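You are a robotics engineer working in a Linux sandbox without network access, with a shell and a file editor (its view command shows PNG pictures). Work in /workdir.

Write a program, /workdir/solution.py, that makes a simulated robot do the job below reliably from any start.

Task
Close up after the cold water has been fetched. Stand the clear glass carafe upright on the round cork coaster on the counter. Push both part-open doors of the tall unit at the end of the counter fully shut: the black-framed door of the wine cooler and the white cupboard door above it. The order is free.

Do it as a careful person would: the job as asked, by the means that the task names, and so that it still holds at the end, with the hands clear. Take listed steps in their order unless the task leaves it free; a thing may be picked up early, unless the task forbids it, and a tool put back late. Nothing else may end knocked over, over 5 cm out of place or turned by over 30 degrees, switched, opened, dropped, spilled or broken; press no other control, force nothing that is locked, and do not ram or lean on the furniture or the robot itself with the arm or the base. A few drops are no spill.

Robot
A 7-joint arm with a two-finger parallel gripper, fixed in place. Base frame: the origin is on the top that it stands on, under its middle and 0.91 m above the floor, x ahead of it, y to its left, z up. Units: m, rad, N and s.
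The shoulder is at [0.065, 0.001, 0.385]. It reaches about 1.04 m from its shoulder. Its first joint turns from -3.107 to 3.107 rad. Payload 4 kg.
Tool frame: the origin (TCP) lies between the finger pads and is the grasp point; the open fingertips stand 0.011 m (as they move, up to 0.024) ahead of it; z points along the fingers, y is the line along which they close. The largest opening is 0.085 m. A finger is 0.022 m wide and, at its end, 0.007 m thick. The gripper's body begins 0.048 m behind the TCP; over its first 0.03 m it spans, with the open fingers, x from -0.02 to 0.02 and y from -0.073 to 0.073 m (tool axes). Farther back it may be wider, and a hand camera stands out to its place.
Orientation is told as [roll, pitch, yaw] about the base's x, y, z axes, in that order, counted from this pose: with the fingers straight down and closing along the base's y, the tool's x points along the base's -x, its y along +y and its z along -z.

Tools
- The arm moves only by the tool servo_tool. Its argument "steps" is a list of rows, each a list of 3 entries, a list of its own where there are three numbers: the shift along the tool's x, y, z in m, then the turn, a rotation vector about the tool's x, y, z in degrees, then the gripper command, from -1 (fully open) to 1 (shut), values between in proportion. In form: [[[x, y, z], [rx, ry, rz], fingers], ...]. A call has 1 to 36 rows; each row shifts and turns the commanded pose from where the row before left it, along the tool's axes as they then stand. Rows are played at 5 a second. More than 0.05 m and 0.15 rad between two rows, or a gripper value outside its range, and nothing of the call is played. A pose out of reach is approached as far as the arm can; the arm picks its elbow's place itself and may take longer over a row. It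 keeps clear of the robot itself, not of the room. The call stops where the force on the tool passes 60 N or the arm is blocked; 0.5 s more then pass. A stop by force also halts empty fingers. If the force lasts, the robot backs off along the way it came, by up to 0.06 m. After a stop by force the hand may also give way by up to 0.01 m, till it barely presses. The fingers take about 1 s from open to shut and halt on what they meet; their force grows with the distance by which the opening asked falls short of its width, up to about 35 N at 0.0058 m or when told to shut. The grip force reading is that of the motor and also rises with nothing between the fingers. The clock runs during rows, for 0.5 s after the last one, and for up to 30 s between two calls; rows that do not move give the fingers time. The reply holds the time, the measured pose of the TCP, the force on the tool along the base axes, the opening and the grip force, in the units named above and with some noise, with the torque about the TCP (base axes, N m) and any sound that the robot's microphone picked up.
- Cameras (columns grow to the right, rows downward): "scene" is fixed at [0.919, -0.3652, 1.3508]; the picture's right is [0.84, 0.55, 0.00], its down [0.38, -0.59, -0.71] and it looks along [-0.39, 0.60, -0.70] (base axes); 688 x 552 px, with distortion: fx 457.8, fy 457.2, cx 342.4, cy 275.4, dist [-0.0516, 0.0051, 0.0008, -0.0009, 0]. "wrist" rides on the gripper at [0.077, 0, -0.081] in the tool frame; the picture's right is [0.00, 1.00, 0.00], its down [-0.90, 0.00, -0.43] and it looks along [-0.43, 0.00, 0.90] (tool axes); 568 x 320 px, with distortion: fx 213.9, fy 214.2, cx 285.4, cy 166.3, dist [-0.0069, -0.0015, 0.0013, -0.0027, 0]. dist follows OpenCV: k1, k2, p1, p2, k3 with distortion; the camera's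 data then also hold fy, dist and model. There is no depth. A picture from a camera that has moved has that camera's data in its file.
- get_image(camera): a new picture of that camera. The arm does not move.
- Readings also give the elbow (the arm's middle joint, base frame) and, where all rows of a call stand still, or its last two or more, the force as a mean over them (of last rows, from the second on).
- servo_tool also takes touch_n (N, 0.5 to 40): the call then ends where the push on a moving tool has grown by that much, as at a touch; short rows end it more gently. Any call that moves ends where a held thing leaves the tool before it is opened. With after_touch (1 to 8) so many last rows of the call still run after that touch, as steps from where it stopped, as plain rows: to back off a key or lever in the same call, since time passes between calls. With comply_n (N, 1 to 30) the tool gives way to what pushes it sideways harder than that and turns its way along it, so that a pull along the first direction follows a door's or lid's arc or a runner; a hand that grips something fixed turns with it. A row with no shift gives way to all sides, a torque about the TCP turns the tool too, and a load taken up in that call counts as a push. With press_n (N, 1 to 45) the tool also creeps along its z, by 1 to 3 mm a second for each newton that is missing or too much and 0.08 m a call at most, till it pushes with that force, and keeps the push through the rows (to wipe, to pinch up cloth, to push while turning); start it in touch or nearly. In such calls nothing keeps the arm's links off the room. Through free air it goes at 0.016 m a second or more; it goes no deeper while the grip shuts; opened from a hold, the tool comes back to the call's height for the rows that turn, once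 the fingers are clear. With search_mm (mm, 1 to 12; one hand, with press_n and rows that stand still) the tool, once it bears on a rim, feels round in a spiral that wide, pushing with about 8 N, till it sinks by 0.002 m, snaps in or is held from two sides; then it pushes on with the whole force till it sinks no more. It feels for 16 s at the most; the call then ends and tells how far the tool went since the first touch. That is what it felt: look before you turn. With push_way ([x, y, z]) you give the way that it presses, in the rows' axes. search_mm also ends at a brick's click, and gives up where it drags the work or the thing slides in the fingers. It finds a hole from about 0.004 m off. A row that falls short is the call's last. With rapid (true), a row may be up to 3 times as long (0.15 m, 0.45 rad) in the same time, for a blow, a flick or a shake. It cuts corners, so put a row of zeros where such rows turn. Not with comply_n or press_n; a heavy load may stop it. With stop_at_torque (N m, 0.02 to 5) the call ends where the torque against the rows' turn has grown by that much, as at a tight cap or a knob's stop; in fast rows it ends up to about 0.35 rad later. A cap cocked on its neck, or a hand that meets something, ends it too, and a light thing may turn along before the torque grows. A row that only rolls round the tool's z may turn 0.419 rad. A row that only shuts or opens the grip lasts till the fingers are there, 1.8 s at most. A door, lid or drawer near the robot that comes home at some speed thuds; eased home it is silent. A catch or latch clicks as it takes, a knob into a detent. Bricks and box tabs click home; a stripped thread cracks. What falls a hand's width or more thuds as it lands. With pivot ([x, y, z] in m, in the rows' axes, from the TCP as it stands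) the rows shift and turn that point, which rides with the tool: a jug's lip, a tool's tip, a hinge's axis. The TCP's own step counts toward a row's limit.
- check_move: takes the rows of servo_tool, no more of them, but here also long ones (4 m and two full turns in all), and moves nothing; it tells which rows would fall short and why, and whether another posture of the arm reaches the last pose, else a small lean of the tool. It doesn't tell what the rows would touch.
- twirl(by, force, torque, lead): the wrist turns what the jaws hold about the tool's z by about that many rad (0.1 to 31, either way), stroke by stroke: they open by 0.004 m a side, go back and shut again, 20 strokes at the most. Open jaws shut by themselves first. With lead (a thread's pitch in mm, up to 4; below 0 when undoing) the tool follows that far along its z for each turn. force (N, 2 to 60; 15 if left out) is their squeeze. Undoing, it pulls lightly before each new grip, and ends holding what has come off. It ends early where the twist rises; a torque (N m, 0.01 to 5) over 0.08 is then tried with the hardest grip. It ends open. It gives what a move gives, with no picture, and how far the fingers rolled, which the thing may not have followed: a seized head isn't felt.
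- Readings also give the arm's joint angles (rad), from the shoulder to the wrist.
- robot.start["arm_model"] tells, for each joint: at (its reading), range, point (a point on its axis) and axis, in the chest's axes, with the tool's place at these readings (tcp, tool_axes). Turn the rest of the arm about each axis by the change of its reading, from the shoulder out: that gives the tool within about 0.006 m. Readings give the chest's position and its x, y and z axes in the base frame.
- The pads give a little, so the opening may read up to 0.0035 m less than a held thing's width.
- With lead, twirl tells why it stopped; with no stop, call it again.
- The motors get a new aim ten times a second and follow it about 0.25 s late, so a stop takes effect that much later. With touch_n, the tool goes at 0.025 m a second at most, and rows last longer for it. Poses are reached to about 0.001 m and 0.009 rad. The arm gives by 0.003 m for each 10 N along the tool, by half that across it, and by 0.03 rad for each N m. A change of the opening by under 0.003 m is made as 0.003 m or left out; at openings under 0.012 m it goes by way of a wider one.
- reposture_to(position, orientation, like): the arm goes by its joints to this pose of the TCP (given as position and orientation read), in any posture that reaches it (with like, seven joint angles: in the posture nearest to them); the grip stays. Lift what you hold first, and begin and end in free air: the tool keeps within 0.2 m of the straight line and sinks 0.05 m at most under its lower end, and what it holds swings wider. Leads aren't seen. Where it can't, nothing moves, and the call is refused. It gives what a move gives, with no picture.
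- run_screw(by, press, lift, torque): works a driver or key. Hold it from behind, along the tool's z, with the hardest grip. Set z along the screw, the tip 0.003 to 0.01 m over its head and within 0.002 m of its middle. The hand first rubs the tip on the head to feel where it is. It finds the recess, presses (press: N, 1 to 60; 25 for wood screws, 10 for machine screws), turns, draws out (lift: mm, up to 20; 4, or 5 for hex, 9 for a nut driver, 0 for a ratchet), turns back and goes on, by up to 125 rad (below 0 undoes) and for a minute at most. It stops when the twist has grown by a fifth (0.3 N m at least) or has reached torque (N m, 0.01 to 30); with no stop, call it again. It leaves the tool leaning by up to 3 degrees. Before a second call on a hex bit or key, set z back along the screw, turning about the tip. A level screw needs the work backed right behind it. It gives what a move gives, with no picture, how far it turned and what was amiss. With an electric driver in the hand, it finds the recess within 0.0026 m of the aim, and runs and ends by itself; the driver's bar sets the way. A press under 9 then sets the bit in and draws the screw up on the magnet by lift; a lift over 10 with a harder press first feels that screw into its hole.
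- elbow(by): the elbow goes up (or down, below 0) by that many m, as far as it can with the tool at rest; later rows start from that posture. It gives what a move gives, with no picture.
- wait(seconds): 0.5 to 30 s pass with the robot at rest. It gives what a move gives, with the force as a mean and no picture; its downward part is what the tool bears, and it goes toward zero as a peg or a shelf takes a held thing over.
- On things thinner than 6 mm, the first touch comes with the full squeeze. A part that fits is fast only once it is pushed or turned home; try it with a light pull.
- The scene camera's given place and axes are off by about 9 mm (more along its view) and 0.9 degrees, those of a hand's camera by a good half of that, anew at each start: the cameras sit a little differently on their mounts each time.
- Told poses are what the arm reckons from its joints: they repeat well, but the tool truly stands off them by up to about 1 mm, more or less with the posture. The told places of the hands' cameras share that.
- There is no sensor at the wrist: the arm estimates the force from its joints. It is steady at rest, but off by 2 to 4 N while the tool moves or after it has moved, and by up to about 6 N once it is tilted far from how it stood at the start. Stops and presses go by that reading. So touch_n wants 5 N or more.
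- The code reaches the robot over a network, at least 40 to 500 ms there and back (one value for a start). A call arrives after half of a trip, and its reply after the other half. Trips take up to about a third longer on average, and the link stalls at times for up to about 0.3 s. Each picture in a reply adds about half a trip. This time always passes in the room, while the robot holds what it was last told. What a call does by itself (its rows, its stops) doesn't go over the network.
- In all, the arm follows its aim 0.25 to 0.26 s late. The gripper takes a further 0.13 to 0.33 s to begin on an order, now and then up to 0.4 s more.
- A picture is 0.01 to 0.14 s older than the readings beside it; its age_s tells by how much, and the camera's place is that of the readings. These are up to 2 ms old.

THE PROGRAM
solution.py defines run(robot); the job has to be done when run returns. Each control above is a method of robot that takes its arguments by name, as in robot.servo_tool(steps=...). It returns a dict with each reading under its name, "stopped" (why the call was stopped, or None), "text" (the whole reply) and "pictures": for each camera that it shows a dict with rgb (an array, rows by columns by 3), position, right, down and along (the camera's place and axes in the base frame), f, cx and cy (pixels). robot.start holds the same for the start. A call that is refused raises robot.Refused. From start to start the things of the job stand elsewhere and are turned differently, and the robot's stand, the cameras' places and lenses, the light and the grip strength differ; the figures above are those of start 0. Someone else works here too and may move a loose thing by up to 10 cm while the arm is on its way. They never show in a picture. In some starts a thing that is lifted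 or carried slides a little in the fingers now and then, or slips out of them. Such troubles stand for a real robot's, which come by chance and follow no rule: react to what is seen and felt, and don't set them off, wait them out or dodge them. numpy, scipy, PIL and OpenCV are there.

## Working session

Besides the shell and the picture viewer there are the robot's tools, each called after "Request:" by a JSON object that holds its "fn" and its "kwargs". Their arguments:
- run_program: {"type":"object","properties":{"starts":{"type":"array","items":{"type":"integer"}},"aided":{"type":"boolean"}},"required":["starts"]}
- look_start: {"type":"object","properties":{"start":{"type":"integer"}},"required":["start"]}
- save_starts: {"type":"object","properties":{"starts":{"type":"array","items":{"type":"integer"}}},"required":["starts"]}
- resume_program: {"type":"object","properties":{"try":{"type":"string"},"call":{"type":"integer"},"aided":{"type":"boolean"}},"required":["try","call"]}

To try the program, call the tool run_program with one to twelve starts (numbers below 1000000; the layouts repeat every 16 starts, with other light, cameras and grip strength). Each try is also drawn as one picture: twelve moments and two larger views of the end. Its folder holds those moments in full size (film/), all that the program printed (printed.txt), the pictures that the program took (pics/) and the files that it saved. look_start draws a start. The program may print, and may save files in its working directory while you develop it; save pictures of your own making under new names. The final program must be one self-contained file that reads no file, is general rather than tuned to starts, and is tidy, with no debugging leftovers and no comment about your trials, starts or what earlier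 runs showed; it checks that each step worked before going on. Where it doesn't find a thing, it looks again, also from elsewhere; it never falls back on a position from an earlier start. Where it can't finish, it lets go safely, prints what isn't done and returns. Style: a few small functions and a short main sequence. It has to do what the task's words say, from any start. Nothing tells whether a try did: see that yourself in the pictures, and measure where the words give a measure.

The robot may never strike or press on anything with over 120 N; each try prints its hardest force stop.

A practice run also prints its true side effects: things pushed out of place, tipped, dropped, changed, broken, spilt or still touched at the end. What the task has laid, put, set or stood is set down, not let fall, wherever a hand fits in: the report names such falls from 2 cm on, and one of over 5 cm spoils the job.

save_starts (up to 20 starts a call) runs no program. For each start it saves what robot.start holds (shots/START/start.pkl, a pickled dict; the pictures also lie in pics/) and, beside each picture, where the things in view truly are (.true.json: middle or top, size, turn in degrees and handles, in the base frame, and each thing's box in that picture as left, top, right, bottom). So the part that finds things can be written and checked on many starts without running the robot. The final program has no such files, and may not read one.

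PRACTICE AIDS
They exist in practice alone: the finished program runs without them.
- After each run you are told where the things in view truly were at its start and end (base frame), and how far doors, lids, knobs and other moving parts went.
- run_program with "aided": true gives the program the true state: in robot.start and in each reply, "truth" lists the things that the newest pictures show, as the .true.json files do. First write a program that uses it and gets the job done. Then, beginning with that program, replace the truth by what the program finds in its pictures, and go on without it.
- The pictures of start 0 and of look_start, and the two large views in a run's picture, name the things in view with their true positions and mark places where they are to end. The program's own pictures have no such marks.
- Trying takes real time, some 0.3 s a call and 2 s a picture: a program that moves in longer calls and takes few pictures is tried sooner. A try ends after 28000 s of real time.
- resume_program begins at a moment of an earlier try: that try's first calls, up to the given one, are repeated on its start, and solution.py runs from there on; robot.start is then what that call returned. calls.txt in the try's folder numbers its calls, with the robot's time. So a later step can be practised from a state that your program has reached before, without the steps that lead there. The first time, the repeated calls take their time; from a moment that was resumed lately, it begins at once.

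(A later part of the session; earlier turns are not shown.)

```bash
cd /workdir/dev; cat parts/2_see.py
```

```text
# ---------------------------------------------------------------- seeing

Edge = namedtuple("Edge", "start end brighter channel")
EDGES = (
    Edge((-0.58, 0, 0), (-0.07, 0, 0), -ALONG, "wood"),                          # foot of the tall unit
    Edge((-0.3566, -0.36, 0), (-0.3566, -0.167, 0), OUT, "wood"),                # foot of the crate
    Edge((-0.5986, -0.14, 0), (-0.5986, -0.02, 0), -OUT, "grey"),                # foot of the wall
    Edge((-0.0017, -0.6, -0.0405), (-0.0017, -0.02, -0.0405), UP, "wood"),       # counter over drawers
    Edge((-0.0173, -0.009, -0.78), (-0.0173, -0.009, -0.06), -ALONG, "light"),   # end of the drawers
    Edge((-0.019, -0.8, -0.8163), (-0.019, -0.02, -0.8163), UP, "light"),        # bottom of the drawers
    Edge((-0.58, 0.002, 0.72), (-0.05, 0.002, 0.72), UP, "light"),               # cupboard over cooler
)
SIGHT_BLOCKS = (((-1, -3, -0.035), (-0.002, 0, -0.001)), ((-1, 0.003, -1), (-0.053, 0.6, 1.4)),
                ((-1, -0.47, -1), (-0.358, -0.16, 1.16)), ((-1, -3, -0.8), (-0.025, 0, -0.01)))
STAND_BLOCKS = (((-0.089, -0.124, 0.069), (0.12, 0.215, 0.1)), ((-0.07, -0.1, -1), (0.1, 0.1, 0.07)),
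                ((0.01, -0.05, 0.1), (0.115, 0.05, 0.44)), ((-0.082, 0.142, 0.1), (-0.026, 0.198, 0.9)))
STEP = ((-1.5, -0.5), (-0.75, -0.5), (0.75, 0.5), (1.5, 0.5))
CIRCLE = turn(np.linspace(0, 2 * np.pi, 48, endpoint=False)) @ OUT


def blocks(box, eye, points):
    """Whether a box lies between the eye and each point."""
    a, b = ((corner - eye) / (points - eye + 1e-9) for corner in box)
    return np.maximum(np.minimum(a, b).max(-1), 0) < np.minimum(np.maximum(a, b).min(-1), 1)


def square_to(steps):
    return steps[..., ::-1] * (1, -1)


class Picture:
    """A picture and the way from places in the room to its pixels."""

    def __init__(self, kitchen, camera, data, opening):
        self.kitchen, self.camera, self.data, self.opening = kitchen, camera, data, opening
        red, green, blue = cv2.split(cv2.GaussianBlur(np.float32(data["rgb"]), (0, 0), 0.8))
        self.channels = {"light": np.sqrt((red + green + blue) / 765), "wood": (red - blue) / 255,
                         "grey": (blue + 2) / (red + 25), "pale": (green + 0.4 * blue + 20) / (red + 25)}

    def frame(self):
        origin, axes = self.kitchen.base()
        mount = self.kitchen.mounts[self.camera]
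        told = axes @ np.transpose([self.data[name] for name in ("right", "down", "along")])
        return (origin + axes @ self.data["position"] + told @ mount[:3],
                told @ Rotation.from_rotvec(mount[3:]).as_matrix())

    def project(self, points):
        eye, axes = self.frame()
        x, y, z = np.moveaxis((points - eye) @ axes, -1, 0)
        x, y = np.clip((x, y) / np.maximum(z, 1e-6), -2, 2)
        data, square = self.data, x * x + y * y
        k1, k2, p1, p2, k3 = data["dist"]
        gain = 1 + square * (k1 + square * (k2 + square * k3)) + 2 * (p1 * y + p2 * x)
        return np.stack([data["cx"] + data["f"] * (x * gain + p2 * square),
                         data["cy"] + data["fy"] * (y * gain + p1 * square)], -1)

    def shows(self, pixels):
        """Which pixels lie in the picture and are not covered by the fingers."""
        column, row = np.moveaxis(pixels, -1, 0)
        height, width = self.channels["light"].shape
        inside = (column > 4) & (column < width - 5) & (row > 4) & (row < height - 5)
        between = (abs(column - self.data["cx"]) < 880 * self.opening - 12) & (row < 295)
        return inside & ((row < 188) | between | (self.camera != "wrist"))

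    def sees(self, points):
        eye, (origin, axes) = self.frame()[0], self.kitchen.base()
        hidden = [blocks(box, eye, points) for box in SIGHT_BLOCKS]
        hidden += [blocks(box, (eye - origin) @ axes, (points - origin) @ axes) for box in STAND_BLOCKS]
        return self.shows(self.project(points)) & ~np.any(hidden, axis=0)

    def sample(self, channel, pixels):
        return map_coordinates(self.channels[channel].T, np.moveaxis(pixels, -1, 0), order=1, mode="nearest")

    def match(self, channel, pixels, steps, pattern):
        """How well a pattern of (offset, weight), laid along the steps, fits at each pixel."""
        return sum(weight * self.sample(channel, pixels + offset * steps) for offset, weight in pattern)

    def across(self, points, tangents, sides):
        """The pixels of points on a curve, and unit steps across the curve towards one side."""
        pixels = self.project(points)
        along, aside = (self.project(points + 1e-4 * way) - pixels for way in (tangents, sides))
        steps = square_to(unit(along))
        return pixels, steps * np.sign(np.sum(steps * aside, -1, keepdims=True))


def stand_scores(picture, stands, width):
    """How well the room's edges fit a picture for each of these guesses of the stand."""
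    origin, axes = picture.kitchen.base()
    into_base, scores = turn(stands[..., 2]) @ axes.T, 0
    for edge in EDGES:
        points = np.linspace(edge.start, edge.end, int(norm(np.subtract(edge.end, edge.start)) / 0.06))
        sides = [picture.project((points + side * edge.brighter - (stands * (1, 1, 0))[..., None, :]) @ into_base + origin)
                 for side in (width, -width)]
        step = picture.sample(edge.channel, sides[0]) - picture.sample(edge.channel, sides[1])
        scores += (np.tanh(step / 0.2) * picture.shows(sides[0]) * picture.shows(sides[1])).sum(-1)
    return scores


def outlines(picture):
    """The edges of the furniture and those of the robot's plate, as a picture would show them."""
    eye, (origin, axes) = picture.frame()[0], picture.kitchen.base()
    found = list(EDGES)
    (x0, y0, _), (x1, y1, top) = PLATE
    for start, end, outward in (((x1, y0), (x1, y1), OUT), ((x0, y1), (x1, y1), ALONG), ((x0, y0), (x1, y0), -ALONG)):
        height = PLATE_UNDERSIDE if ((eye - origin) @ axes - (*start, 0)) @ outward > 0 else top
        found.append(Edge(origin + axes @ (*start, height), origin + axes @ (*end, height), axes @ outward, "wood"))
    return found


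def edge_points(picture):
    return np.linspace(*zip(*[edge[:2] for edge in outlines(picture)]), 24, axis=1)


def strongest(picture, channel, pixels, steps, window, pattern):
    """Where along the steps from each pixel a pattern fits best, and how well."""
    offsets = np.linspace(-window, window, 41)
    lines = pixels[:, None] + offsets[:, None] * steps[:, None]
    fit = picture.match(channel, lines, steps[:, None], pattern)
    best = fit.argmax(1)
    return lines[np.arange(len(best)), best], fit.max(1) * (abs(offsets[best]) < window)


def match_edges(picture, window):
    """Which edge points a picture shows, at which pixels, and the steps across the edges."""
    matches = []
    for edge, points in zip(outlines(picture), edge_points(picture)):
        pixels, steps = picture.across(points, points[-1] - points[0], edge.brighter)
        found, contrast = strongest(picture, edge.channel, pixels, steps, window, STEP)
        matches.append((picture.sees(points) & (contrast > 0.03), found, steps))
    return [np.array(part) for part in zip(*matches)]


def fit_kitchen(kitchen, windows):
    """Fit the stand and the cameras' mounts to the edges in all pictures so far."""
    spread = np.r_[0.1, 0.1, 0.1, [0.005] * 3, [0.01] * 3, [0.01] * 3, [0.016] * 3]
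    expected = np.r_[kitchen.stand, np.zeros(12)]

    def misfit(values):
        kitchen.adopt(values)
        return np.concatenate([np.sum((picture.project(edge_points(picture)) - found) * steps, -1)[used]
                               for picture, (used, found, steps) in zip(kitchen.pictures, matches)])

    def cost(values):
        return np.r_[soften(2.5 * misfit(values) / window, 0.5), (values - expected) / spread]

    for window in windows:
        matches = [match_edges(picture, window) for picture in kitchen.pictures]
        left = misfit(least_squares(cost, kitchen.values(), x_scale=spread, max_nfev=15).x)
    return np.count_nonzero(abs(left) < 1)


def soften(errors, scale):
    """Errors whose squares grow only slowly beyond a scale, so that outliers count little."""
    return np.sign(errors) * scale * np.sqrt(np.log1p((errors / scale) ** 2))


def locate_stand(kitchen):
    """Find where on the counter the robot stands, from the latest picture of each camera."""
    stands = np.moveaxis(np.mgrid[-0.36:0:0.02, -0.8:-0.24:0.02, -np.pi:np.pi:0.04], 0, -1)
    scene, wrist = (stand_scores(picture, stands, 0.025) for picture in kitchen.pictures[-2:])
    ranks = np.argsort(-wrist - maximum_filter(scene, (5, 5, 1)), axis=None)
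    fits = {}
    for stand in stands.reshape(-1, 3)[ranks[np.arange(8) ** 2]]:
        kitchen.adopt(np.r_[stand, np.zeros(12)])
        matched = fit_kitchen(kitchen, (20, 12, 6, 3))
        fits[matched] = kitchen.values()
    kitchen.adopt(fits[max(fits)])
    return max(fits)


def door_scores(picture, door, angles):
    """How clearly the outline round a door's free corner stands out in a picture, for each angle."""
    (inner, free, low), (outer, _, high) = door.leaf
    corner, beyond = (high, UP) if low < 0 else (low, -UP)
    eyes = apply(turn(-angles), picture.frame()[0] - door.hinge) - (0, free, corner)
    scores = []
    for along, outward in ((-0.25 * beyond, -ALONG), (0.4 * ALONG, beyond)):
        faces = np.where((eyes @ OUT > 0) == (eyes @ outward > 0), inner, outer)
        line = (0, free, corner) + np.outer(np.linspace(0, 1, 30), along) + faces[:, None, None] * OUT
        points, tangents, outwards = (np.atleast_2d(local) @ turn(-angles) for local in (line, along, outward))
        pixels, steps = picture.across(door.hinge + points, tangents, outwards)
        contrast = door.shade * picture.match("light", pixels, 2 * steps, STEP)
        scores.append(np.mean(np.tanh(contrast / 0.2) * picture.sees(door.hinge + points), axis=1))
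    return maximum_filter(scores, (1, 9))


def glass_scores(picture, feet):
    """How much greyer than its background the carafe's outline is, for each place of its foot."""
    toward = picture.frame()[0] - feet
    heights = np.linspace(0.01, 0.16, 14)
    radii = np.interp(heights, (0.115, 0.16), (CARAFE_RADIUS, RIM_RADIUS))
    tangent = radii + np.gradient(radii, heights) * (toward[:, 2:] - heights)
    sides = np.arccos(np.clip(tangent / norm(toward[:, :2], axis=1, keepdims=True), -0.9, 0.9))
    angles = np.c_[-sides[:, ::-1], sides[:, :1] * np.linspace(-0.9, 0.9, 16), sides]
    profile = np.c_[radii, 0 * radii, heights]
    profile = np.vstack([profile[::-1], [(CARAFE_RADIUS, 0, 0.003)] * 16, profile])
    points = feet[:, None] + apply(turn(angles + np.arctan2(toward[:, 1:2], toward[:, :1])), profile)
    pixels = picture.project(points)
    inward = 2 * square_to(unit(np.gradient(pixels, axis=1)))
    return np.mean(np.tanh(picture.match("grey", pixels, inward, STEP) / 0.1) * picture.sees(points), axis=1)


def rim_scores(picture, feet):
    """How much of a thin dark or bright ring lies where the rim would be, for each place of the foot."""
    points = feet[:, None] + RIM_HEIGHT * UP + RIM_RADIUS * CIRCLE
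    pixels, steps = picture.across(points, np.cross(UP, CIRCLE), CIRCLE)
    steps *= 1 + 0.35 / norm(points - picture.frame()[0], axis=-1, keepdims=True)
    lights = [picture.sample("light", pixels + side * steps) for side in (0, -1, 1)]
    return mean_of_seen(np.tanh(abs(lights[0] - np.median(lights, axis=0)) / 0.06), picture.sees(points), 6)


def carafe_scores(picture, feet):
    return rim_scores(picture, feet) + 0.7 * glass_scores(picture, feet)


def coaster_scores(picture, centres, foot):
    """How clearly a pale disc stands out from the wood at each place, leaving out the carafe."""
    points = centres[:, None] + COASTER_RADIUS * CIRCLE
    pixels, steps = picture.across(points, np.cross(UP, CIRCLE), -CIRCLE)
    band = np.array([points - 0.012 * CIRCLE, points + 0.012 * CIRCLE])
    seen = np.all(picture.sees(band) & ~blocks(carafe_box(foot), picture.frame()[0], band), axis=0)

    def slopes(channel, width, noise):
        inward, sideways = (picture.match(channel, pixels, width * way, STEP) for way in (steps, square_to(steps)))
        return np.array([inward, abs(sideways)]) / np.sqrt(inward ** 2 + sideways ** 2 + noise ** 2)

    pale, light = slopes("pale", 2, 0.015), abs(slopes("light", 1, 0.008))
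    return mean_of_seen(pale[0] - pale[1] + (light[0] - light[1]) / 2, seen & (points @ OUT < -0.006), 20)


def mean_of_seen(values, seen, doubt):
    """A mean over the points that are seen, made smaller where they are few."""
    return np.sum(values * seen, axis=-1) / (seen.sum(-1) + doubt)


def grid(centre, spans, step):
    axes = [step * np.arange(-(span // step), span // step + 1) for span in spans]
    return centre + np.stack(np.meshgrid(*axes), -1).reshape(-1, 3)


def best_place(scores_of, places, spans=(0.004, 0.004, 0)):
    """The place near one of these that scores best, and its score."""
    scores = np.concatenate([scores_of(part) for part in np.array_split(places, len(places) // 2000 + 1)])
    places = grid(places[scores.argmax()], spans, 0.0007)
    scores = scores_of(places)
    return places[scores.argmax()], scores.max()


def counter_places(kitchen):
    """Places on the counter between the robot and the tall unit where a thing has room."""
    places = grid((-0.29, -0.24, 0), (0.275, 0.21, 0), 0.003)
    clear = box_distance(places + 0.07 * UP, FURNITURE) > 0.038
    return places[clear & (norm(places - kitchen.base()[0], axis=1) > 0.14)]
```

```bash
cd /workdir/dev; cat parts/3_plan.py parts/4_move.py
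```

```text
# ---------------------------------------------------------------- planning

def grow(arm, tree, aims, is_free, steps):
    """Extend a tree of paths towards aims, moving the joints as the robot's servo would."""
    ends = np.array([path[-1] for path in tree])
    parents = cKDTree(ends).query(aims)[1]
    paths = [list(tree[i]) for i in parents]
    live, postures = np.arange(len(aims)), ends[parents]
    for _ in range(steps):
        jacobian = arm.pose_and_jacobian(postures)[2]
        step = arm.least_motion(jacobian, apply(jacobian, aims[live] - postures))
        size = norm(step, axis=-1)
        postures = postures + step / np.maximum(1, size / 0.06)[:, None]
        going = (size > 0.005) & is_free(postures)
        live, postures = live[going], postures[going]
        if not len(live):
            break
        for i, posture in zip(live, postures):
            paths[i].append(posture)
    tree += [path[:end] for path, i in zip(paths, parents) for end in range(len(path), len(tree[i]), -10)]
    return paths


def free_air(arm, posture, goals, opening):
    """A test for postures on a route: well clear of everything, less so near cramped ends."""
    ends = np.vstack([posture, goals])
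    near_ends, room_at_ends = cKDTree(ends), arm.clearance(ends, opening, (WORKTOP,), strain=np.inf)
    strain_at_ends = arm.strain(ends)

    def is_free(postures, slack=0.0):
        away, end = near_ends.query(postures)
        beyond = np.maximum(away - 0.6, 0)
        wanted = np.minimum(room_at_ends[end] - 0.002 + 0.025 * beyond, 0.04)
        strain = np.maximum(strain_at_ends[end] + 0.1 - beyond, 1) + slack
        room = arm.clearance(postures, opening, (WORKTOP,), strain=strain)
        return room > wanted - (0.2 + slack) * abs(wanted)

    return is_free


def retrace(arm, posture, route, is_free, slack):
    """The postures that a route's tool path leads to from this posture, if they will do."""
    (traced,), (possible,) = arm.trace(posture[None], *arm.pose(route[None]))
    if possible and norm(traced[-1] - route[-1]) < 2 * slack ** 2 and is_free(traced, slack).all():
        return traced
    return None


def plan_route(arm, posture, goals, is_free):
    """Postures that lead to one of the goals, found by growing trees from both ends."""
    ours, theirs = [[posture]], [[goal] for goal in goals]
    for round_ in range(60):
        if round_:
            for tree in (ours, theirs):
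                aims = [tree[i][-1] for i in rng.integers(len(tree), size=60)] + rng.normal(0, 0.7, (60, 7))
                aims[:20] = rng.uniform(arm.low, arm.high, (20, 7))
                grow(arm, tree, aims, is_free, 20)
            aims = np.array([ours[i][-1] for i in rng.integers(len(ours), size=40)])
            grow(arm, theirs, aims, is_free, 60)
        tails = [theirs[i] for i in rng.permutation(len(theirs))[:150]]
        heads = grow(arm, ours, np.array([tail[-1] for tail in tails]), is_free, 130)
        joined = [head + tail[::-1] for head, tail in zip(heads, tails) if norm(head[-1] - tail[-1]) < 0.2]
        for route in sorted(joined, key=len)[:12]:
            route = retrace(arm, posture, np.array(route), is_free, 0.2)
            if route is not None:
                return route
    raise Trouble("no clear way for the arm")


def roomiest(postures, room, enough, least):
    """Those postures that have enough room, or else nearly the most."""
    if not len(room) or room.max() < least:
        raise Trouble("no room for the arm")
    return postures[room >= min(enough, 0.75 * room.max())]


def viewing_postures(arm, eye, target, count=1500):
    """Postures that put the wrist camera near eye, with target above the fingers in the picture."""
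    eyes = eye + rng.uniform(-0.02, 0.02, (count, 3))
    along = unit(target - eyes)
    right = unit(np.cross(along, rng.normal(size=(count, 3))))
    axes = np.stack([right, np.cross(along, right), along], -1) @ turn(-0.2, OUT) @ CAMERA_AXES.T
    postures, _ = arm.postures_for(eyes - axes @ CAMERA_PLACE, axes)
    return roomiest(postures, arm.clearance(postures, WIDE, (WORKTOP,)), 0.04, 0.02)


def fingertip_reach(axes, direction):
    """From the TCP to the corner of the shut fingertips that leads in a direction."""
    lead = np.tanh(5 * apply(axes.swapaxes(-1, -2), direction))
    return apply(axes, lead * (0.01, 0.007, 0) + (0, 0, 0.024))


def push_paths(door, angles, heights, first, swing):
    """Tool paths that keep the fingertips by a door's free edge while the hand swings round."""
    axes = turn(np.outer(swing, np.linspace(0, 1, len(angles)))) @ first[:, None]
    spots = door.hinge + turn(angles) @ (0, door.leaf[0][1] + 0.022, 0) + heights[:, None, None] * UP
    return spots - fingertip_reach(axes, turn(angles) @ -OUT), axes


def push_room(arm, door, angles, postures, places, axes):
    swinging = {door: angles[:, None]}
    return arm.room_along(postures, places, axes, SHUT, boxes=(WORKTOP,), angles=swinging, tips=False).min(1)


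def swing_to_face(first):
    """Random turns about the vertical that leave the fingers pointing at the shut door."""
    heading = np.arctan2(first[:, 1, 2], first[:, 0, 2]) % (2 * np.pi)
    return rng.uniform(2.5, 3.1, len(first)) - heading


def pushing_postures(arm, door, angles, count=4000):
    """Postures from which the fingertips can follow a door through those angles."""
    heading = np.pi / 2 + angles[0] + rng.uniform(-0.5, 1.2, count)
    first = turn(heading) @ turn(rng.uniform(0.6, 1.8, count), ALONG) @ turn(rng.uniform(-np.pi, np.pi, count))
    places, axes = push_paths(door, angles, rng.uniform(*door.push_heights, count), first, swing_to_face(first))
    postures, chosen = arm.postures_for(places[:, 0], first)
    room = push_room(arm, door, angles, postures, places[chosen], axes[chosen])
    return roomiest(postures, room, 0.015, 0.002)


def plan_push(arm, posture, door, angles, count=30):
    """The best tool path for pushing a door from the present posture."""
    place, tool = arm.pose(posture)
    first = np.tile(tool, (count, 1, 1))
    height = (place + fingertip_reach(tool, turn(angles[0]) @ -OUT))[2]
    places, axes = push_paths(door, angles, np.full(count, height), first, swing_to_face(first))
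    room = push_room(arm, door, angles, np.tile(posture, (count, 1)), places, axes)
    if room.max() <= 0:
        raise Trouble("no room to push")
    best = np.argmax(np.minimum(room, 0.01) - 0.005 * axes[:, -1, 0, 2])
    return places[best], axes[best]


def stroking_postures(arm, spots, foot, count=3000):
    """Postures from which the fingertips can go down through these spots, clear of the carafe."""
    heading, roll = rng.uniform(-np.pi, np.pi, (2, count))
    axes = turn(heading) @ turn(rng.uniform(0, 0.6, count), ALONG) @ turn(roll) @ FINGERS_DOWN
    places = spots - fingertip_reach(axes, -UP)[:, None]
    postures, chosen = arm.postures_for(places[:, 0], axes)
    room = arm.room_along(postures, places[chosen], axes[chosen, None], SHUT, boxes=(carafe_box(foot),), tips=False)
    return roomiest(postures, room.min(1), 0.015, 0.004)


def grip_place(rim, axes):
    """Where the TCP goes so that the pads lie on the neck, above the carafe's shoulder."""
    return rim - (0.012 + 0.006 * axes[..., 2, 2, None]) * UP


def hover_offset(axes):
    """From the grip to a place where the hand is above the carafe and sees its rim."""
    lean = np.maximum(axes[..., 2, 0, None], 0)
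    return (0.075 + 0.035 * lean) * UP + 0.1 * np.maximum(lean - 0.25, 0) * OUT


def hovering_postures(arm, rim, count=3000):
    """Postures above the carafe, the grips below them, and the room on the way between."""
    axes = turn(rng.uniform(-np.pi, np.pi, 20000)) @ turn(rng.uniform(-0.45, 1.57, 20000), ALONG) @ FINGERS_DOWN
    hand = np.vstack([hand_balls(AROUND_NECK), (0, 0, -0.31, 0.05)])
    balls = grip_place(rim, axes)[:, None] + hand[:, :3] @ axes.swapaxes(1, 2)
    axes = roomiest(axes, (arm.kitchen.distance(balls) - hand[:, 3]).min(1), 0.015, 0.002)
    axes = axes[rng.integers(len(axes), size=count)]
    grips = grip_place(rim, axes)
    places = np.linspace(grips + hover_offset(axes), grips, 5, axis=1)
    postures, chosen = arm.postures_for(places[:, 0], axes)
    traced, possible = arm.trace(postures, places[chosen], np.repeat(axes[chosen, None], 5, 1))
    room = np.where(possible, arm.clearance(traced, AROUND_NECK).min(1), -1.0)
    best = np.argsort(-room)[:min(150, np.count_nonzero(room > 0.002))]
    return traced[best, 0], traced[best, -1], room[best]


def carry_paths(arm, grips, foot, goals):
    """Random tool paths that take the upright carafe from its foot to above the goals.

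    Returns places, axes and the room on the way, setting down and leaving included.
    """
    count = len(grips)
    place, tool = arm.pose(grips)
    lifted = np.tile(foot * (1, 1, 0) + CARRY_HEIGHT * UP, (count, 1))
    above = goals * (1, 1, 0) + CARRY_HEIGHT * UP
    drawn = lifted + rng.uniform(0, 0.7, (count, 1)) * np.maximum(above - lifted, 0.03) * OUT
    midway = (drawn + above) / 2 + rng.normal(0, 0.03, (count, 3)) * (1, 1, 0)
    swing = rng.normal(0, 0.9, count)
    left = goals + hover_offset(tool)
    corners = [np.c_[spot, share * swing] for spot, share in
               ((lifted, 0), (drawn, 0), (midway, 0.5), (above, 1), (goals, 1), (left, 1))]
    legs = [np.linspace(a, b, n + 1, axis=1)[:, 1:] for a, b, n in zip(corners, corners[1:], (8, 8, 8, 1, 3))]
    path = np.concatenate([corners[0][:, None]] + legs, 1)
    places, axes = path[..., :3] + (place - foot)[:, None], turn(path[..., 3]) @ tool[:, None]
    traced, possible = arm.trace(grips, places, axes)
    glass = arm.kitchen.distance(path[:, :-3, :3] + 0.07 * UP) - CARAFE_RADIUS
    cramped = np.minimum(glass[:, :1], 0.015) + 0 * glass
    cramped[:, 10:] = np.minimum(glass[:, -1:], 0.015)
    possible &= (glass > cramped - 0.001).all(1)
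    room = np.where(possible[:, None], arm.clearance(traced, AROUND_NECK), -1.0)
    return places[:, :-4], axes[:, :-4], room


def free_spots(coaster, count):
    """Random places on the open part of the counter, beside the coaster."""
    spots = rng.uniform((-0.28, -0.16, 0), (-0.08, -0.08, 0), (2000, 3))
    away = norm(spots - coaster, axis=1)
    return rng.choice(spots[away >= min(0.11, away.max())], count)


def goal_choices(coaster, count):
    """Where to take the carafe: onto the coaster, or else to where it can be gripped anew."""
    return np.tile(coaster, (count, 1)), free_spots(coaster, count)


def gripping_postures(arm, foot, rim, coaster, count=1200):
    """Postures above the carafe from which it can be gripped and carried."""
    hovers, grips, room = hovering_postures(arm, rim)
    if not len(room):
        raise Trouble("no room to grip the carafe")
    tries = np.arange(count) % len(room)
    for goals in goal_choices(coaster, count):
        carried = np.full(len(room), -1.0)
        np.maximum.at(carried, tries, carry_paths(arm, grips[tries], foot, goals)[2].min(1))
        carried = np.minimum(room, carried)
        if carried.max() > min(0.008, 0.7 * room.max()):
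            break
    return roomiest(hovers, carried, 0.02, 0.002)


def plan_carry(arm, grip, foot, coaster, count=400):
    """The best tool path for the carafe from a grip, and the place where it will stand."""
    needed = min(0.005, 0.6 * arm.clearance(grip, AROUND_NECK, strain=np.inf))
    for goals in goal_choices(coaster, count):
        places, axes, room = carry_paths(arm, np.tile(grip, (count, 1)), foot, goals)
        effort = norm(np.diff(places, axis=1), axis=2).sum(1) + 0.1 * norm(axes[:, -1] - axes[:, 0], axis=(1, 2))
        room = np.minimum(room, 0.025)
        best = np.argmax(3 * room.min(1) + room.mean(1) - 0.01 * effort)
        if room[best].min() > needed:
            return places[best], axes[best], goals[best]
    raise Trouble("no clear way for the carafe")


# ---------------------------------------------------------------- moving

def rows_through(place, tool, places, axes, opening, stride):
    """Servo rows from one pose through further poses, with a pause at each sharp corner."""
    rows, last = [], np.zeros(6)
    fingers = 1 - 2 * opening / WIDE
    for next_place, next_tool in zip(places, axes):
        spin = Rotation.from_matrix(tool.T @ next_tool).as_rotvec()
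        heading = unit(np.r_[next_place - place, 0.3 * tool @ spin])
        if rows and heading @ last < 0.7:
            rows.append([[0, 0, 0], [0, 0, 0], fingers])
        parts = int(max(norm(next_place - place), norm(spin) / 3) / stride) + 1
        for share in np.arange(parts) / parts:
            shift = (next_place - place) @ tool @ Rotation.from_rotvec(share * spin).as_matrix()
            rows.append([(shift / parts).tolist(), np.degrees(spin / parts).tolist(), fingers])
        place, tool, last = next_place, next_tool, heading
    return rows


class Worker:
    """The robot with its latest readings and what it knows of the kitchen."""

    def __init__(self, robot):
        self.robot, self.reading, self.opening = robot, robot.start, WIDE
        self.kitchen = Kitchen()
        self.arm = Arm(robot.start, self.kitchen)

    def posture(self):
        return np.array(self.reading["joint angles"])

    def pose(self):
        origin, axes = self.kitchen.base()
        tool = Rotation.from_euler("xyz", self.reading["orientation"]).as_matrix() @ FINGERS_DOWN
        return origin + axes @ self.reading["position"], axes @ tool

    def follow(self, places, axes, stride=0.045, **options):
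        """Take the tool through poses; tells whether it got there without being stopped."""
        rows = rows_through(*self.pose(), places, axes, self.opening, stride)
        for i in range(0, len(rows), 36):
            self.reading = self.robot.servo_tool(steps=rows[i:i + 36], **options)
            if self.reading["stopped"]:
                return False
        return True

    def shift(self, by, stride=0.015, **options):
        place, tool = self.pose()
        return self.follow([place + by], [tool], stride, **options)

    def set_fingers(self, opening):
        self.opening = opening
        self.reading = self.robot.servo_tool(steps=[[[0, 0, 0], [0, 0, 0], 1 - 2 * opening / WIDE]] * 4)

    def go(self, goals):
        """Go through free air to one of these postures, planning anew if the arm strays."""
        for _ in range(8):
            is_free = free_air(self.arm, self.posture(), goals, self.opening)
            route = plan_route(self.arm, self.posture(), goals, is_free)
            while route is not None:
                if not self.follow(*self.arm.pose(route[:10])):
                    raise Trouble("the arm was stopped on its way")
                if len(route) <= 10:
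                    return
                route = retrace(self.arm, self.posture(), route[10:], is_free, 0.35)
        raise Trouble("the arm does not keep to its route")
```

```bash
cd /workdir/dev; cat tail_aided1.py tail_v.py lib.py
```

```text
import pickle
class Spy:
    def __init__(s,r): s.r=r;s.start=r.start;s.Refused=r.Refused;s.log=[];s.tag=''
    def __getattr__(s,n):
        def f(**k):
            o=getattr(s.r,n)(**k);s.log.append((s.tag,n,k,o));return o
        return f
def room_(T):
    h=T['high cupboard door']; p=np.array(h['pivot']); hd=np.array(h['handles'][0])
    a=np.arctan2(*(hd-p)[1::-1])-np.radians(h['now']-25)-np.arctan2(0.575-1.058,0.391-0.13)
    a=np.radians(round(np.degrees(a)/5)*5)
    R=turn(a); return R,p-R@np.array([0.13,1.058,0.72]),a
def run(robot):
    robot=Spy(robot)
    try: run2(robot)
    except Trouble as e: print('TROUBLE',robot.tag,e,robot.log[-1][3]['text'])
    finally: pickle.dump((robot.start,robot.log),open('log.pkl','wb'))
def run2(robot):
    w=Worker(robot);k=w.kitchen;arm=w.arm;O=np.array([.15,.457,0])
    T={t['name']:t for t in robot.start['truth']};R,t,a=room_(T);k.stand=np.r_[(R.T@-t-O)[:2],-a];k.angles={DOORS[0]:np.radians(35),DOORS[1]:np.radians(25)}
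    f=lambda n:(R.T@(T[n]['centre']-t)-O)*(1,1,0)
    def pic(c='wrist'):
        r=robot.get_image(camera=c);T.update({t['name']:t for t in r['truth']})
    def say(n): print(n,w.pose()[0].round(4),(k.base()[1]@w.reading['contact_force']).round(1),w.reading['finger_gap'],(w.reading['stopped'] or '')[:40],w.reading['clock'])
    for i,(e,g) in enumerate([((.08,-.12,.5),(-.22,-.11,0)),((.13,-.08,.3),(-.35,-.08,.05)),((-.12,-.11,.43),(-.28,-.1,0))]):
        robot.tag='view%d'%i; w.go(viewing_postures(arm,np.array(e),np.array(g))); pic()
    pic('scene')
    w.set_fingers(SHUT)
    for door in DOORS:
        robot.tag=door.name
        A=np.linspace(k.angles[door]+.1,.03,20)
        w.go(pushing_postures(arm,door,A)); pic()
        P,X=plan_push(arm,w.posture(),door,A)
        for i in range(0,20,5):
            w.follow(P[i:i+5],X[i:i+5],.012)
        pic()
        w.shift(-.035*OUT,.002,touch_n=12);p,x=w.pose();print('tip',(p+fingertip_reach(x,-OUT)-door.hinge).round(4)[0],end=' ');pic()
        w.follow(P[:-6:-1],X[:-6:-1],.02);pic();k.angles[door]=0
    pic('scene')
    for it in range(4):
        robot.tag='view';w.set_fingers(AROUND_NECK)
        w.go(viewing_postures(arm,np.array((-.12,-.11,.43)),np.array((-.28,-.1,0)))); pic()
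        foot,co=f('soda carafe'),f('cork coaster')+.007*UP
        robot.tag='hover';w.go(gripping_postures(arm,foot,foot+RIM_HEIGHT*UP,co));pic()
        foot,co=f('soda carafe'),f('cork coaster')+.007*UP
        p,X=w.pose();g=grip_place(foot+RIM_HEIGHT*UP,X);print('pitch %.0f'%np.degrees(np.arcsin(X[2,0])),end=' ')
        robot.tag='down';w.follow([g+hover_offset(X),g+.55*hover_offset(X)],[X,X],.01,touch_n=10);pic();w.follow([g],[X],.01,touch_n=10);pic()
        robot.tag='grip';w.set_fingers(ON_NECK);print('grip',w.reading['finger_gap'],w.reading['grasp_force'],w.reading['contact_force'][2]);pic()
        P,Xs,goal=plan_carry(arm,w.posture(),foot,co)
        robot.tag='carry'
        d=np.r_[0,1+np.cumsum(norm(np.diff(P,axis=0),axis=1))//.03];o=[]
        for v in np.unique(d):
            ok=w.follow(P[d==v],Xs[d==v],.008);pic();o.append('%d/%.0f'%(round(1000*T['soda carafe']['centre'][2])-93,w.reading['contact_force'][2]))
            if not ok or T['soda carafe']['centre'][2]<.101: print(w.reading['stopped']);goal=goal*0;break
        print(*o)
        robot.tag='set';w.shift(-.02*UP,.002,touch_n=8);pic()
        robot.tag='open';w.set_fingers(AROUND_NECK);pic()
        robot.tag='left';w.shift(hover_offset(w.pose()[1]));pic()
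        if goal[2]>0: break
    robot.tag='end';w.go(viewing_postures(arm,np.array((-.12,-.11,.43)),np.array((-.28,-.1,0)))); pic()

import pickle
class Spy:
    def __init__(s,r): s.r=r;s.start=r.start;s.Refused=r.Refused;s.log=[];s.tag=''
    def __getattr__(s,n):
        def f(**k):
            o=getattr(s.r,n)(**k);s.log.append((s.tag,n,k,o));return o
        return f
def run(robot):
    robot=Spy(robot)
    try: run2(robot)
    except Trouble as e: print('TROUBLE',robot.tag,e)
    finally: pickle.dump((robot.start,robot.log),open('log.pkl','wb'))
def run2(robot):
    w=Worker(robot);k=w.kitchen;arm=w.arm
    k.pictures=[Picture(k,c,robot.start['pictures'][c],WIDE) for c in('scene','wrist')];print(locate_stand(k),k.stand)
    k.angles={DOORS[0]:np.radians(35),DOORS[1]:np.radians(25)}
    print('start room',arm.clearance(w.posture(),WIDE))
    for i,(e,g) in enumerate([((.1,-.22,.95),(.2,.1,.68)),((.2,-.25,1.02),(.2,.1,.68)),((.12,-.3,.8),(.2,.1,.68)),((.05,-.12,.46),(-.27,-.11,0.05)),((.0,-.1,.34),(-.3,-.12,0.07))]):
        robot.tag='view%d'%i; w.go(viewing_postures(arm,np.array(e),np.array(g))); robot.get_image(camera='wrist');print(w.reading['clock'],end=' ')
    robot.get_image(camera='scene')
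import sys,time,pickle,glob
from common import load,room as room_,gam
exec(''.join(open(f).read() for f in sorted(glob.glob('/workdir/dev/parts/*.py'))))
np.set_printoptions(precision=3,suppress=True,linewidth=200)
O=np.array([.15,.457,0])
def true_stand(s):
    R,t,a=room_(load(s%16)[1]);return np.r_[(R.T@-t-O)[:2],-a]
def wrap(d): d=np.array(d);d[...,2]=(d[...,2]+np.pi)%(2*np.pi)-np.pi;return d
def run_pics(run,k):
    """Pictures of a logged run, with .tag, .foot, .co (truth in room frame), .reading"""
    s=int(run.split('start')[1]);st,log=pickle.load(open(run+'/log.pkl','rb'));tr=true_stand(s);T=dict(load(s%16)[1]);out=[];r=st
    for i,(tag,n,kw,o) in enumerate([('start','',{},st)]+log):
        if 'position' in o: r=o
        T.update({t['name']:t for t in o.get('truth',[])})
        for c,d in o.get('pictures',{}).items():
            p=Picture(k,c,d,r['finger_gap']);p.tag=tag;p.reading=r;p.i=i;p.s=s;p.T=dict(T)
            f=lambda n:turn(tr[2])@T[n]['centre']+tr*(1,1,0)
            p.foot=f('soda carafe')-.093*UP;p.co=f('cork coaster')*(1,1,0)+.007*UP;p.tilt=T['soda carafe']['tilt']
            p.angles=[T[n]['now'] for n in('wine cooler door','high cupboard door')];out.append(p)
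    return out
def canvas(p,z=1): return np.ascontiguousarray(cv2.resize(gam(p.data['rgb'],.7)[:,:,::-1],None,fx=z,fy=z,interpolation=cv2.INTER_CUBIC))
def dots(im,px,c=(0,255,0),z=1):
    for u in np.reshape(px,(-1,2)): cv2.circle(im,tuple(int(round(a)) for a in ((u+.5)*z-.5)*16),16,c,-1,cv2.LINE_AA,4)
def sheet(ims,n=3,name='z.png'):
    ims=list(ims)
    while len(ims)%n: ims.append(ims[0]*0)
    cv2.imwrite(name,np.vstack([np.hstack(ims[i:i+n]) for i in range(0,len(ims),n)]))
def plot(curves,w=568,h=320,lo=-1,hi=1):
    im=np.full((h,w,3),255,'u1');y=lambda c:(hi-np.asarray(c))/(hi-lo)*(h-1);cv2.line(im,(0,int(y(0))),(w,int(y(0))),(180,180,180));cv2.rectangle(im,(0,0),(w-1,h-1),(0,0,0))
    for c,col in zip(curves,[(0,0,255),(0,160,0),(255,0,0),(200,0,200),(0,0,0),(0,160,200)]):
        cv2.polylines(im,[np.int32(np.c_[np.linspace(0,w-1,len(c)),y(c)])],False,col,1,cv2.LINE_AA)
    return im
def all_runs():
    for r,v in pickle.load(open('/workdir/dev/fits.pkl','rb')).items():
        k=Kitchen();k.adopt(v);P=run_pics(r,k);tr=true_stand(P[0].s);o,A=k.base()
        for p in P:
            p.run=r[8:];p.foot,p.co=(o+A@turn(-tr[2])@(q-tr*(1,1,0)) for q in(p.foot,p.co))
        yield k,P
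def counter_view(p):
    e,X=p.frame();return p.camera=='wrist' and p.tag[:4] in('view','end') and X[2,2]<-.3 and e[2]<.53
def crop(p,pt,r=50,z=3,marks=()):
    u=p.project(pt);M=np.float32([[z,0,(r-u[0])*z],[0,z,(r-u[1])*z]]);im=cv2.warpAffine(canvas(p),M,(2*r*z,2*r*z),flags=cv2.INTER_CUBIC)
    for m,c in zip(marks,[(0,255,0),(0,0,255),(255,255,0)]): dots(im,np.reshape(m,(-1,2))*z+M[:,2],c)
    cv2.putText(im,'%s %s'%(p.run,p.tag),(3,12),0,.4,(0,255,0),1);return im
```

```bash
cd /workdir/dev; cat t_car.py t_co.py t_rim.py t_door.py mkset.py rep.py show.py show2.py; cat fake.py t_plan.py common.py; ls ../runs ../runs/*
```

```text
from lib import *
def circle(count):
    return turn(np.linspace(0, 2 * np.pi, count, endpoint=False)) @ OUT
def glass_scores(picture, feet, ch, tau, wd):
    toward = picture.frame()[0] - feet
    heights = np.linspace(0.01, 0.16, 14)
    radii = np.interp(heights, (0.115, 0.16), (CARAFE_RADIUS, RIM_RADIUS))
    slopes = np.gradient(radii, heights)
    grazing = np.arccos(np.clip((radii + slopes * (toward[:, 2:] - heights)) / norm(toward[:, :2], axis=1, keepdims=True), -0.9, 0.9))
    angles = np.c_[-grazing[:, ::-1], grazing[:, :1] * np.linspace(-0.9, 0.9, 16), grazing]
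    heights, radii = np.r_[heights[::-1], [0.003] * 16, heights], np.r_[radii[::-1], [radii[0]] * 16, radii]
    outward = turn(angles + np.arctan2(toward[:, 1:2], toward[:, :1])) @ OUT
    points = feet[:, None] + radii[:, None] * outward + heights[:, None] * UP
    pixels = picture.project(points)
    steps = unit(np.gradient(pixels, axis=1))[..., ::-1] * (1, -1)
    seen=picture.sees(points)
    return [np.mean(np.tanh(picture.match(c, pixels, w*steps, STEP) / t) * seen, axis=1) for c,t,w in zip(ch,tau,wd)],pixels
if __name__=='__main__':
  G=np.mgrid[-.56:-.02:.005,-.45:-.03:.005,0:1].reshape(3,-1).T
  cfg=[('grey',.05,1.5),('grey',.1,1.5),('grey',.1,2.5),('blue',.05,1.5),('blue',.1,2.5)]
  R=[];ims=[]
  for k,P in list(all_runs())[int(sys.argv[1])::2]:
    F=G[k.distance(G+.07*UP)>.033]
    for p in P:
        if not counter_view(p) or p.tag=='view1': continue
        p.channels['blue']=np.sqrt(cv2.GaussianBlur(np.float32(p.data['rgb'][...,2]),(0,0),.8)/255+.01)
        SS,px=glass_scores(p,F+p.foot[2]*UP,*zip(*cfg));o=[]
        for S in SS:
            b=S.argmax();d=norm((F-p.foot)[:,:2],axis=1);o.append((d[b]*1000,S[d<.012].max(),S[d>.04].max()))
        R.append(o);print(p.run,p.tag,*['%3.0f %.2f %.2f |'%a for a in o])
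  R=np.array(R);print(np.percentile(R[...,1]-R[...,2],[0,10,50],axis=0))
from lib import *
S1=((-3,-.5),(-1.5,-.5),(1.5,.5),(3,.5));S2=((-6,.33),(-2.6,-.5),(-1.4,-.5),(1.4,.5),(2.6,.5),(6,-.33))
def co_scores(p,C,foot):
    points = C[:, None] + COASTER_RADIUS * CIRCLE
    pixels, steps = p.across(points, np.cross(UP, CIRCLE), -CIRCLE)
    both=np.array([points-.012*CIRCLE,points+.012*CIRCLE])
    seen=(p.sees(both)&~blocks((foot-.045,foot+(.045,.045,.19)),p.frame()[0],both)).all(0)&(points[...,0]<-.006);out=[]
    def F(ch,w,tau):
        r,t=(p.match(ch,pixels,w*st,STEP) for st in(steps,steps[...,::-1]*(1,-1)));n=np.sqrt(r*r+t*t+tau*tau);return r/n,abs(t)/n
    r,t=F('pale',2,.015);r2,t2=F('light',1,.008);r3,t3=F('pale',1.5,.01)
    for f in(r-t,r3-t3,r-t+.5*(abs(r2)-t2),r**3,r**3+.5*(r2**2-t2**2)):
        out.append((f*seen).sum(1)/(seen.sum(1)+20))
    return out
G=np.mgrid[-.56:-.02:.003,-.45:-.03:.003,0.007:1].reshape(3,-1).T;R={}
for k,P in list(all_runs())[int(sys.argv[1])::2]:
    F=G[(box_distance(G+.07*UP,FURNITURE)>.038)&(norm(G-k.base()[0],axis=1)>.14)]
    for p in P:
        if not counter_view(p) or p.tag=='view1': continue
        r,g,b=cv2.split(cv2.GaussianBlur(np.float32(p.data['rgb']),(0,0),.8));p.channels['pale']=(g+.4*b+20)/(r+25)
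        t='end' if p.tag=='end' else 'far' if p.frame()[0][0]>-.05 else 'near';o=[];d=norm(F-p.co,axis=1);SS=co_scores(p,F,p.foot)
        for S in SS:
            b=S.argmax();o.append((d[b]*1000,S[d<.008].max(),S[d>.03].max()))
        R.setdefault(t,[]).append((p.run,o))
        if t!='end' and o[2][1]-o[2][2]<.25: print(p.run,p.tag,np.round(o[2],2),np.round(o[4],2),F[np.argmax(SS[2]*(d>.03))])
pickle.dump(R,open('r%s.pkl'%sys.argv[1],'wb'))
from lib import *
def rim_scores(p,C):
    w=1+.35/norm(p.frame()[0]-C[0])
    points = C[:, None] + RIM_RADIUS * CIRCLE
    pixels, steps = p.across(points, np.cross(UP, CIRCLE), CIRCLE);seen=p.sees(points);out=[]
    for ww,tau in((w,.03),(w,.06),(w*1.3,.06)):
        a,c,b=(p.sample('light',pixels+o*steps) for o in(-ww,0,ww));f=abs(c-np.median([a,b,c],axis=0))
        out.append((np.tanh(f/tau)*seen).sum(1)/(seen.sum(1)+6))
    out.append(out[1]+.5*glass_scores(p,C-RIM_HEIGHT*UP))
    return out
G=np.mgrid[-.024:.0241:.0012,-.024:.0241:.0012,0:1].reshape(3,-1).T;ims=[];R={}
for k,P in list(all_runs())[int(sys.argv[1])::2]:
    n=0
    for p in P:
        if p.camera!='wrist':continue
        t=p.tag
        if t=='down': n+=1;t+=str(n%2)
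        if counter_view(p): t='low' if p.tag=='view1' else 'far' if p.frame()[0][0]>-.05 else 'near'
        if t not in('hover','down1','down0','grip','open','left','far','near') : continue
        rim=p.foot+RIM_HEIGHT*UP;o=[]
        for S in rim_scores(p,rim+G):
            b=S.argmax();d=norm(G-G[b],axis=1);o.append((norm(G[b])*1000,S[b],S[d>.01].max()))
        R.setdefault(t,[]).append((p.run,o))
pickle.dump(R,open('r%s.pkl'%sys.argv[1],'wb'))
from lib import *
runs=sorted(glob.glob('../runs/015_*'));ims=[]
A=np.arange(0,1.4,.002)
def rep(S):
    S=S.sum(0);b=S.argmax();return '%.1f %.2f %.2f |'%(np.degrees(A[b]),S[b],S[abs(A-A[b])>.09].max())
for i,r in enumerate(runs):
    k=Kitchen();P=run_pics(r,k);k.stand=true_stand(P[0].s);k.pictures=P;n=fit_kitchen(k,(20,12,6,3));o=[]
    for j,door in enumerate(DOORS):
        print(P[0].s,door.name,*[rep(door_scores(p,door,A)) for p in P[2:5]])
from lib import *
import os
F=pickle.load(open('fits.pkl','rb')) if os.path.exists('fits.pkl') else {}
for r in sorted(sum([glob.glob('../runs/%03d_*'%i) for i in map(int,sys.argv[1:])],[])):
    if r in F or not os.path.exists(r+'/log.pkl'): continue
    k=Kitchen();P=run_pics(r,k);k.stand=true_stand(P[0].s);k.pictures=[p for p in P if p.tag[:4] in('star','view','hove','end')]
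    n=fit_kitchen(k,(20,12,6,3));F[r]=k.values();print(r,wrap(k.stand-true_stand(P[0].s))*1000,n)
pickle.dump(F,open('fits.pkl','wb'))
import pickle,numpy as np
np.set_printoptions(precision=2,suppress=True,linewidth=220)
A,B=(pickle.load(open('r%d.pkl'%i,'rb')) for i in(0,1))
for t in A:
    R=np.array([o for _,o in A[t]+B[t]]);print(t,len(R))
    for j in range(R.shape[1]): print('   err',np.percentile(R[:,j,0],[50,80,90,100]),'peak',np.percentile(R[:,j,1],[0,20,50]),'rival',np.percentile(R[:,j,2],[50,100]),'margin',np.percentile(R[:,j,1]-R[:,j,2],[0,20,50]))
import pickle,sys,numpy as np,cv2
from common import gam
st,log=pickle.load(open(f'../runs/{sys.argv[1]}/log.pkl','rb'))
tags=sys.argv[2].split(',') if len(sys.argv)>2 else None
ims=[]
for i,(tag,n,k,o) in enumerate(log):
    if tags and tag not in tags: continue
    if 'position' in o: print(i+1,tag,o['clock'],o['position'],o['contact_force'],o['ft_torque'],o['finger_gap'],o['grasp_force'],o['stopped'],[l for l in o['text'].split('\n') if 'sound' in l or 'heard' in l])
    if 'wrist' in o.get('pictures',{}):
        im=np.ascontiguousarray(gam(o['pictures']['wrist']['rgb'],.7)[:,:,::-1]);cv2.putText(im,f'{i+1} {tag}',(5,20),0,.6,(0,255,0),2);ims.append(im)
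while len(ims)%3: ims.append(ims[0]*0)
cv2.imwrite('z.png',np.vstack([np.hstack(ims[i:i+3]) for i in range(0,len(ims),3)]))
import pickle,sys,numpy as np,cv2
from common import gam
tags=sys.argv[1].split(',');rows=[]
for r in sys.argv[2:]:
    st,log=pickle.load(open(f'../runs/{r}/log.pkl','rb'));ims=[]
    for t in tags:
        p=[o['pictures']['wrist'] for tag,n,k,o in log if tag==t and 'wrist' in o.get('pictures',{})]
        im=np.ascontiguousarray(gam(p[0]['rgb'],.7)[:,:,::-1]) if p else np.zeros((320,568,3),'u1');cv2.putText(im,f'{r} {t}',(5,20),0,.6,(0,255,0),2);ims.append(im)
    rows.append(np.hstack(ims))
cv2.imwrite('z.png',np.vstack(rows))
import sys,time; sys.path.insert(0,'/workdir')
from common import *; import solution as S
class F:
    class Refused(Exception):pass
    def __init__(s,n):
        s.start,T=load(n); s.start['truth']=list(T.values())
    def reposture_to(s,position,orientation,like): return {'joint angles':like,'clock':0,'stopped':None,'contact_force':0}
    def get_image(s,camera): return {}
for n in map(int,sys.argv[1:]):
    t=time.time();S.run(F(n));print(n,time.time()-t)
import sys,time
from common import load,room as room_
exec(open('parts/1_model.py').read()+open('parts/3_plan.py').read())
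O=np.array([.15,.457,0])
def setup(s):
    d,T=load(s);R,t,a=room_(T);k=Kitchen();k.stand=np.r_[(R.T@-t-O)[:2],-a];k.angles={DOORS[0]:np.radians(35),DOORS[1]:np.radians(25)}
    f=lambda n:(R.T@(T[n]['centre']-t)-O)*(1,1,0)
    return d,k,Arm(d,k),f('soda carafe'),f('cork coaster')+.007*UP
if __name__=='__main__':
  for s in map(int,sys.argv[1:]):
    d,k,arm,foot,co=setup(s);q=np.array(d['joint angles']);out=[]
    def go(name,f,w):
        global q
        t=time.time();G=f();t1=time.time();r=plan_route(arm,q,G,free_air(arm,q,G,w));q=r[-1];out.append('%s g%d n%d c%.3f %.0f+%.0fs'%(name,len(G),len(r),arm.clearance(r,w,strain=9).min(),t1-t,time.time()-t1))
    try:
        go('v1',lambda:viewing_postures(arm,np.array([.08,-.12,.5]),np.array([-.22,-.11,0])),WIDE)
        go('v3',lambda:viewing_postures(arm,np.array([.13,-.08,.3]),np.array([-.35,-.08,.05])),WIDE)
        go('v2',lambda:viewing_postures(arm,np.array([-.12,-.11,.43]),np.array([-.28,-.1,0])),WIDE)
        for door in DOORS:
            A=np.linspace(k.angles[door]+.07,0,20)
            go(door.name[:4],lambda:pushing_postures(arm,door,A),SHUT)
            P,X=plan_push(arm,q,door,A);out.append('room %.3f z %.2f'%(push_room(arm,door,A,q[None],P[None],X[None])[0],P[0,2]));q=arm.trace(q[None],P[None],X[None])[0][0,-4];k.angles[door]=0
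        go('hover',lambda:gripping_postures(arm,foot,foot+RIM_HEIGHT*UP,co),AROUND_NECK)
        p,X=arm.pose(q);g=arm.solve(q,grip_place(foot+RIM_HEIGHT*UP,X),X,5)[0]
        P,Xs,goal=plan_carry(arm,g,foot,co);out.append('pitch %.0f grip %.3f carry %.3f direct %s'%(np.degrees(np.arcsin(X[2,0])),arm.clearance(g,AROUND_NECK),arm.clearance(arm.trace(g[None],P[None],Xs[None])[0],AROUND_NECK).min(),goal[2]>0))
    except Trouble as e: out.append('TROUBLE '+str(e))
    print(s,' | '.join(out),flush=True)
import pickle,json,numpy as np,cv2
def load(s):
    d=pickle.load(open(f'/workdir/shots/{s}/start.pkl','rb'))
    T={}
    for c in ['scene','wrist']:
        for t in json.load(open(f'/workdir/shots/{s}/pics/000_{c}.true.json'))['things']: T[t['name']]=t
    return d,T
def Rz(a):
    c,s=np.cos(a),np.sin(a); return np.array([[c,-s,0],[s,c,0],[0,0,1.]])
def room(T):
    """room->base: R,t ; room frame = base frame of layout 5"""
    h=T['high cupboard door']; p=np.array(h['pivot']); hd=np.array(h['handles'][0])
    a=np.arctan2(*(hd-p)[1::-1])-np.radians(h['now']-25)-np.arctan2(0.575-1.058,0.391-0.13)
    a=np.radians(round(np.degrees(a)/5)*5)
    R=Rz(a); t=p-R@np.array([0.13,1.058,0.72])
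    return R,t,a
def project(p,P):
    P=np.asarray(P,float)-p['position']
    z=P@p['along']; x=P@p['right']/z; y=P@p['down']/z
    k1,k2,p1,p2,k3=p['dist']; r=x*x+y*y
    g=1+k1*r+k2*r*r+k3*r**3
    return np.stack([p['cx']+p['f']*(x*g+2*p1*x*y+p2*(r+2*x*x)),p['cy']+p['fy']*(y*g+p1*(r+2*y*y)+2*p2*x*y)],-1),z
def ray(p,uv):
    K=np.array([[p['f'],0,p['cx']],[0,p['fy'],p['cy']],[0,0,1]])
    n=cv2.undistortPoints(np.array(uv,float).reshape(-1,1,2),K,np.array(p['dist'],float)).reshape(-1,2)
    return n[:,:1]*p['right']+n[:,1:]*p['down']+p['along']
def gam(im,g=0.55): return (255*(im/255.)**g).astype(np.uint8)
../runs:
002_start0
003_start12
003_start2
003_start5
003_start6
003_start7
008_start0
009_start0
009_start1
009_start2
009_start3
010_start1
010_start10
010_start11
010_start12
010_start4
010_start5
010_start6
010_start7
010_start8
010_start9
011_start12
012_start12
013_start12
013_start28
014_start22
014_start30
014_start31
014_start45
014_start55
014_start69
015_start27
015_start41
015_start46
015_start73

../runs/002_start0:
calls.txt
film
film.png
log.pkl
pics
printed.txt
solution.py

../runs/003_start12:
calls.txt
film
film.png
log.pkl
pics
printed.txt
solution.py

../runs/003_start2:
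calls.txt
film
film.png
log.pkl
pics
printed.txt
solution.py

../runs/003_start5:
calls.txt
film
film.png
log.pkl
pics
printed.txt
solution.py

../runs/003_start6:
calls.txt
film
film.png
log.pkl
pics
printed.txt
solution.py

../runs/003_start7:
calls.txt
film
film.png
log.pkl
pics
printed.txt
solution.py

../runs/008_start0:
calls.txt
film
film.png
log.pkl
pics
printed.txt
solution.py

../runs/009_start0:
calls.txt
film
film.png
log.pkl
pics
printed.txt
solution.py

../runs/009_start1:
calls.txt
film
film.png
log.pkl
pics
printed.txt
solution.py

../runs/009_start2:
calls.txt
film
film.png
log.pkl
pics
printed.txt
solution.py

../runs/009_start3:
calls.txt
film
film.png
log.pkl
pics
printed.txt
solution.py

../runs/010_start1:
calls.txt
film
film.png
log.pkl
pics
printed.txt
solution.py

../runs/010_start10:
calls.txt
film
film.png
log.pkl
pics
printed.txt
solution.py

../runs/010_start11:
calls.txt
film
film.png
log.pkl
pics
printed.txt
solution.py

../runs/010_start12:
calls.txt
film
film.png
log.pkl
pics
printed.txt
solution.py

../runs/010_start4:
calls.txt
film
film.png
log.pkl
pics
printed.txt
solution.py

../runs/010_start5:
calls.txt
film
film.png
log.pkl
pics
printed.txt
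solution.py

../runs/010_start6:
calls.txt
film
film.png
log.pkl
pics
printed.txt
solution.py

../runs/010_start7:
calls.txt
film
film.png
log.pkl
pics
printed.txt
solution.py

../runs/010_start8:
calls.txt
film
film.png
log.pkl
pics
printed.txt
solution.py

../runs/010_start9:
calls.txt
film
film.png
log.pkl
pics
printed.txt
solution.py

../runs/011_start12:
calls.txt
film
film.png
log.pkl
pics
printed.txt
solution.py

../runs/012_start12:
calls.txt
film
film.png
log.pkl
pics
printed.txt
solution.py

../runs/013_start12:
calls.txt
film
film.png
log.pkl
pics
printed.txt
solution.py

../runs/013_start28:
calls.txt
film
film.png
log.pkl
pics
printed.txt
solution.py

../runs/014_start22:
calls.txt
film
film.png
log.pkl
pics
printed.txt
solution.py

../runs/014_start30:
calls.txt
film
film.png
log.pkl
pics
printed.txt
solution.py

../runs/014_start31:
calls.txt
film
film.png
log.pkl
pics
printed.txt
solution.py

../runs/014_start45:
calls.txt
film
film.png
log.pkl
pics
printed.txt
solution.py

../runs/014_start55:
calls.txt
film
film.png
log.pkl
pics
printed.txt
solution.py

../runs/014_start69:
calls.txt
film
film.png
log.pkl
pics
printed.txt
solution.py

../runs/015_start27:
calls.txt
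film
film.png
log.pkl
pics
printed.txt
solution.py

../runs/015_start41:
calls.txt
film
film.png
log.pkl
pics
printed.txt
solution.py

../runs/015_start46:
calls.txt
film
film.png
log.pkl
pics
printed.txt
solution.py

../runs/015_start73:
calls.txt
film
film.png
log.pkl
pics
printed.txt
solution.py
```

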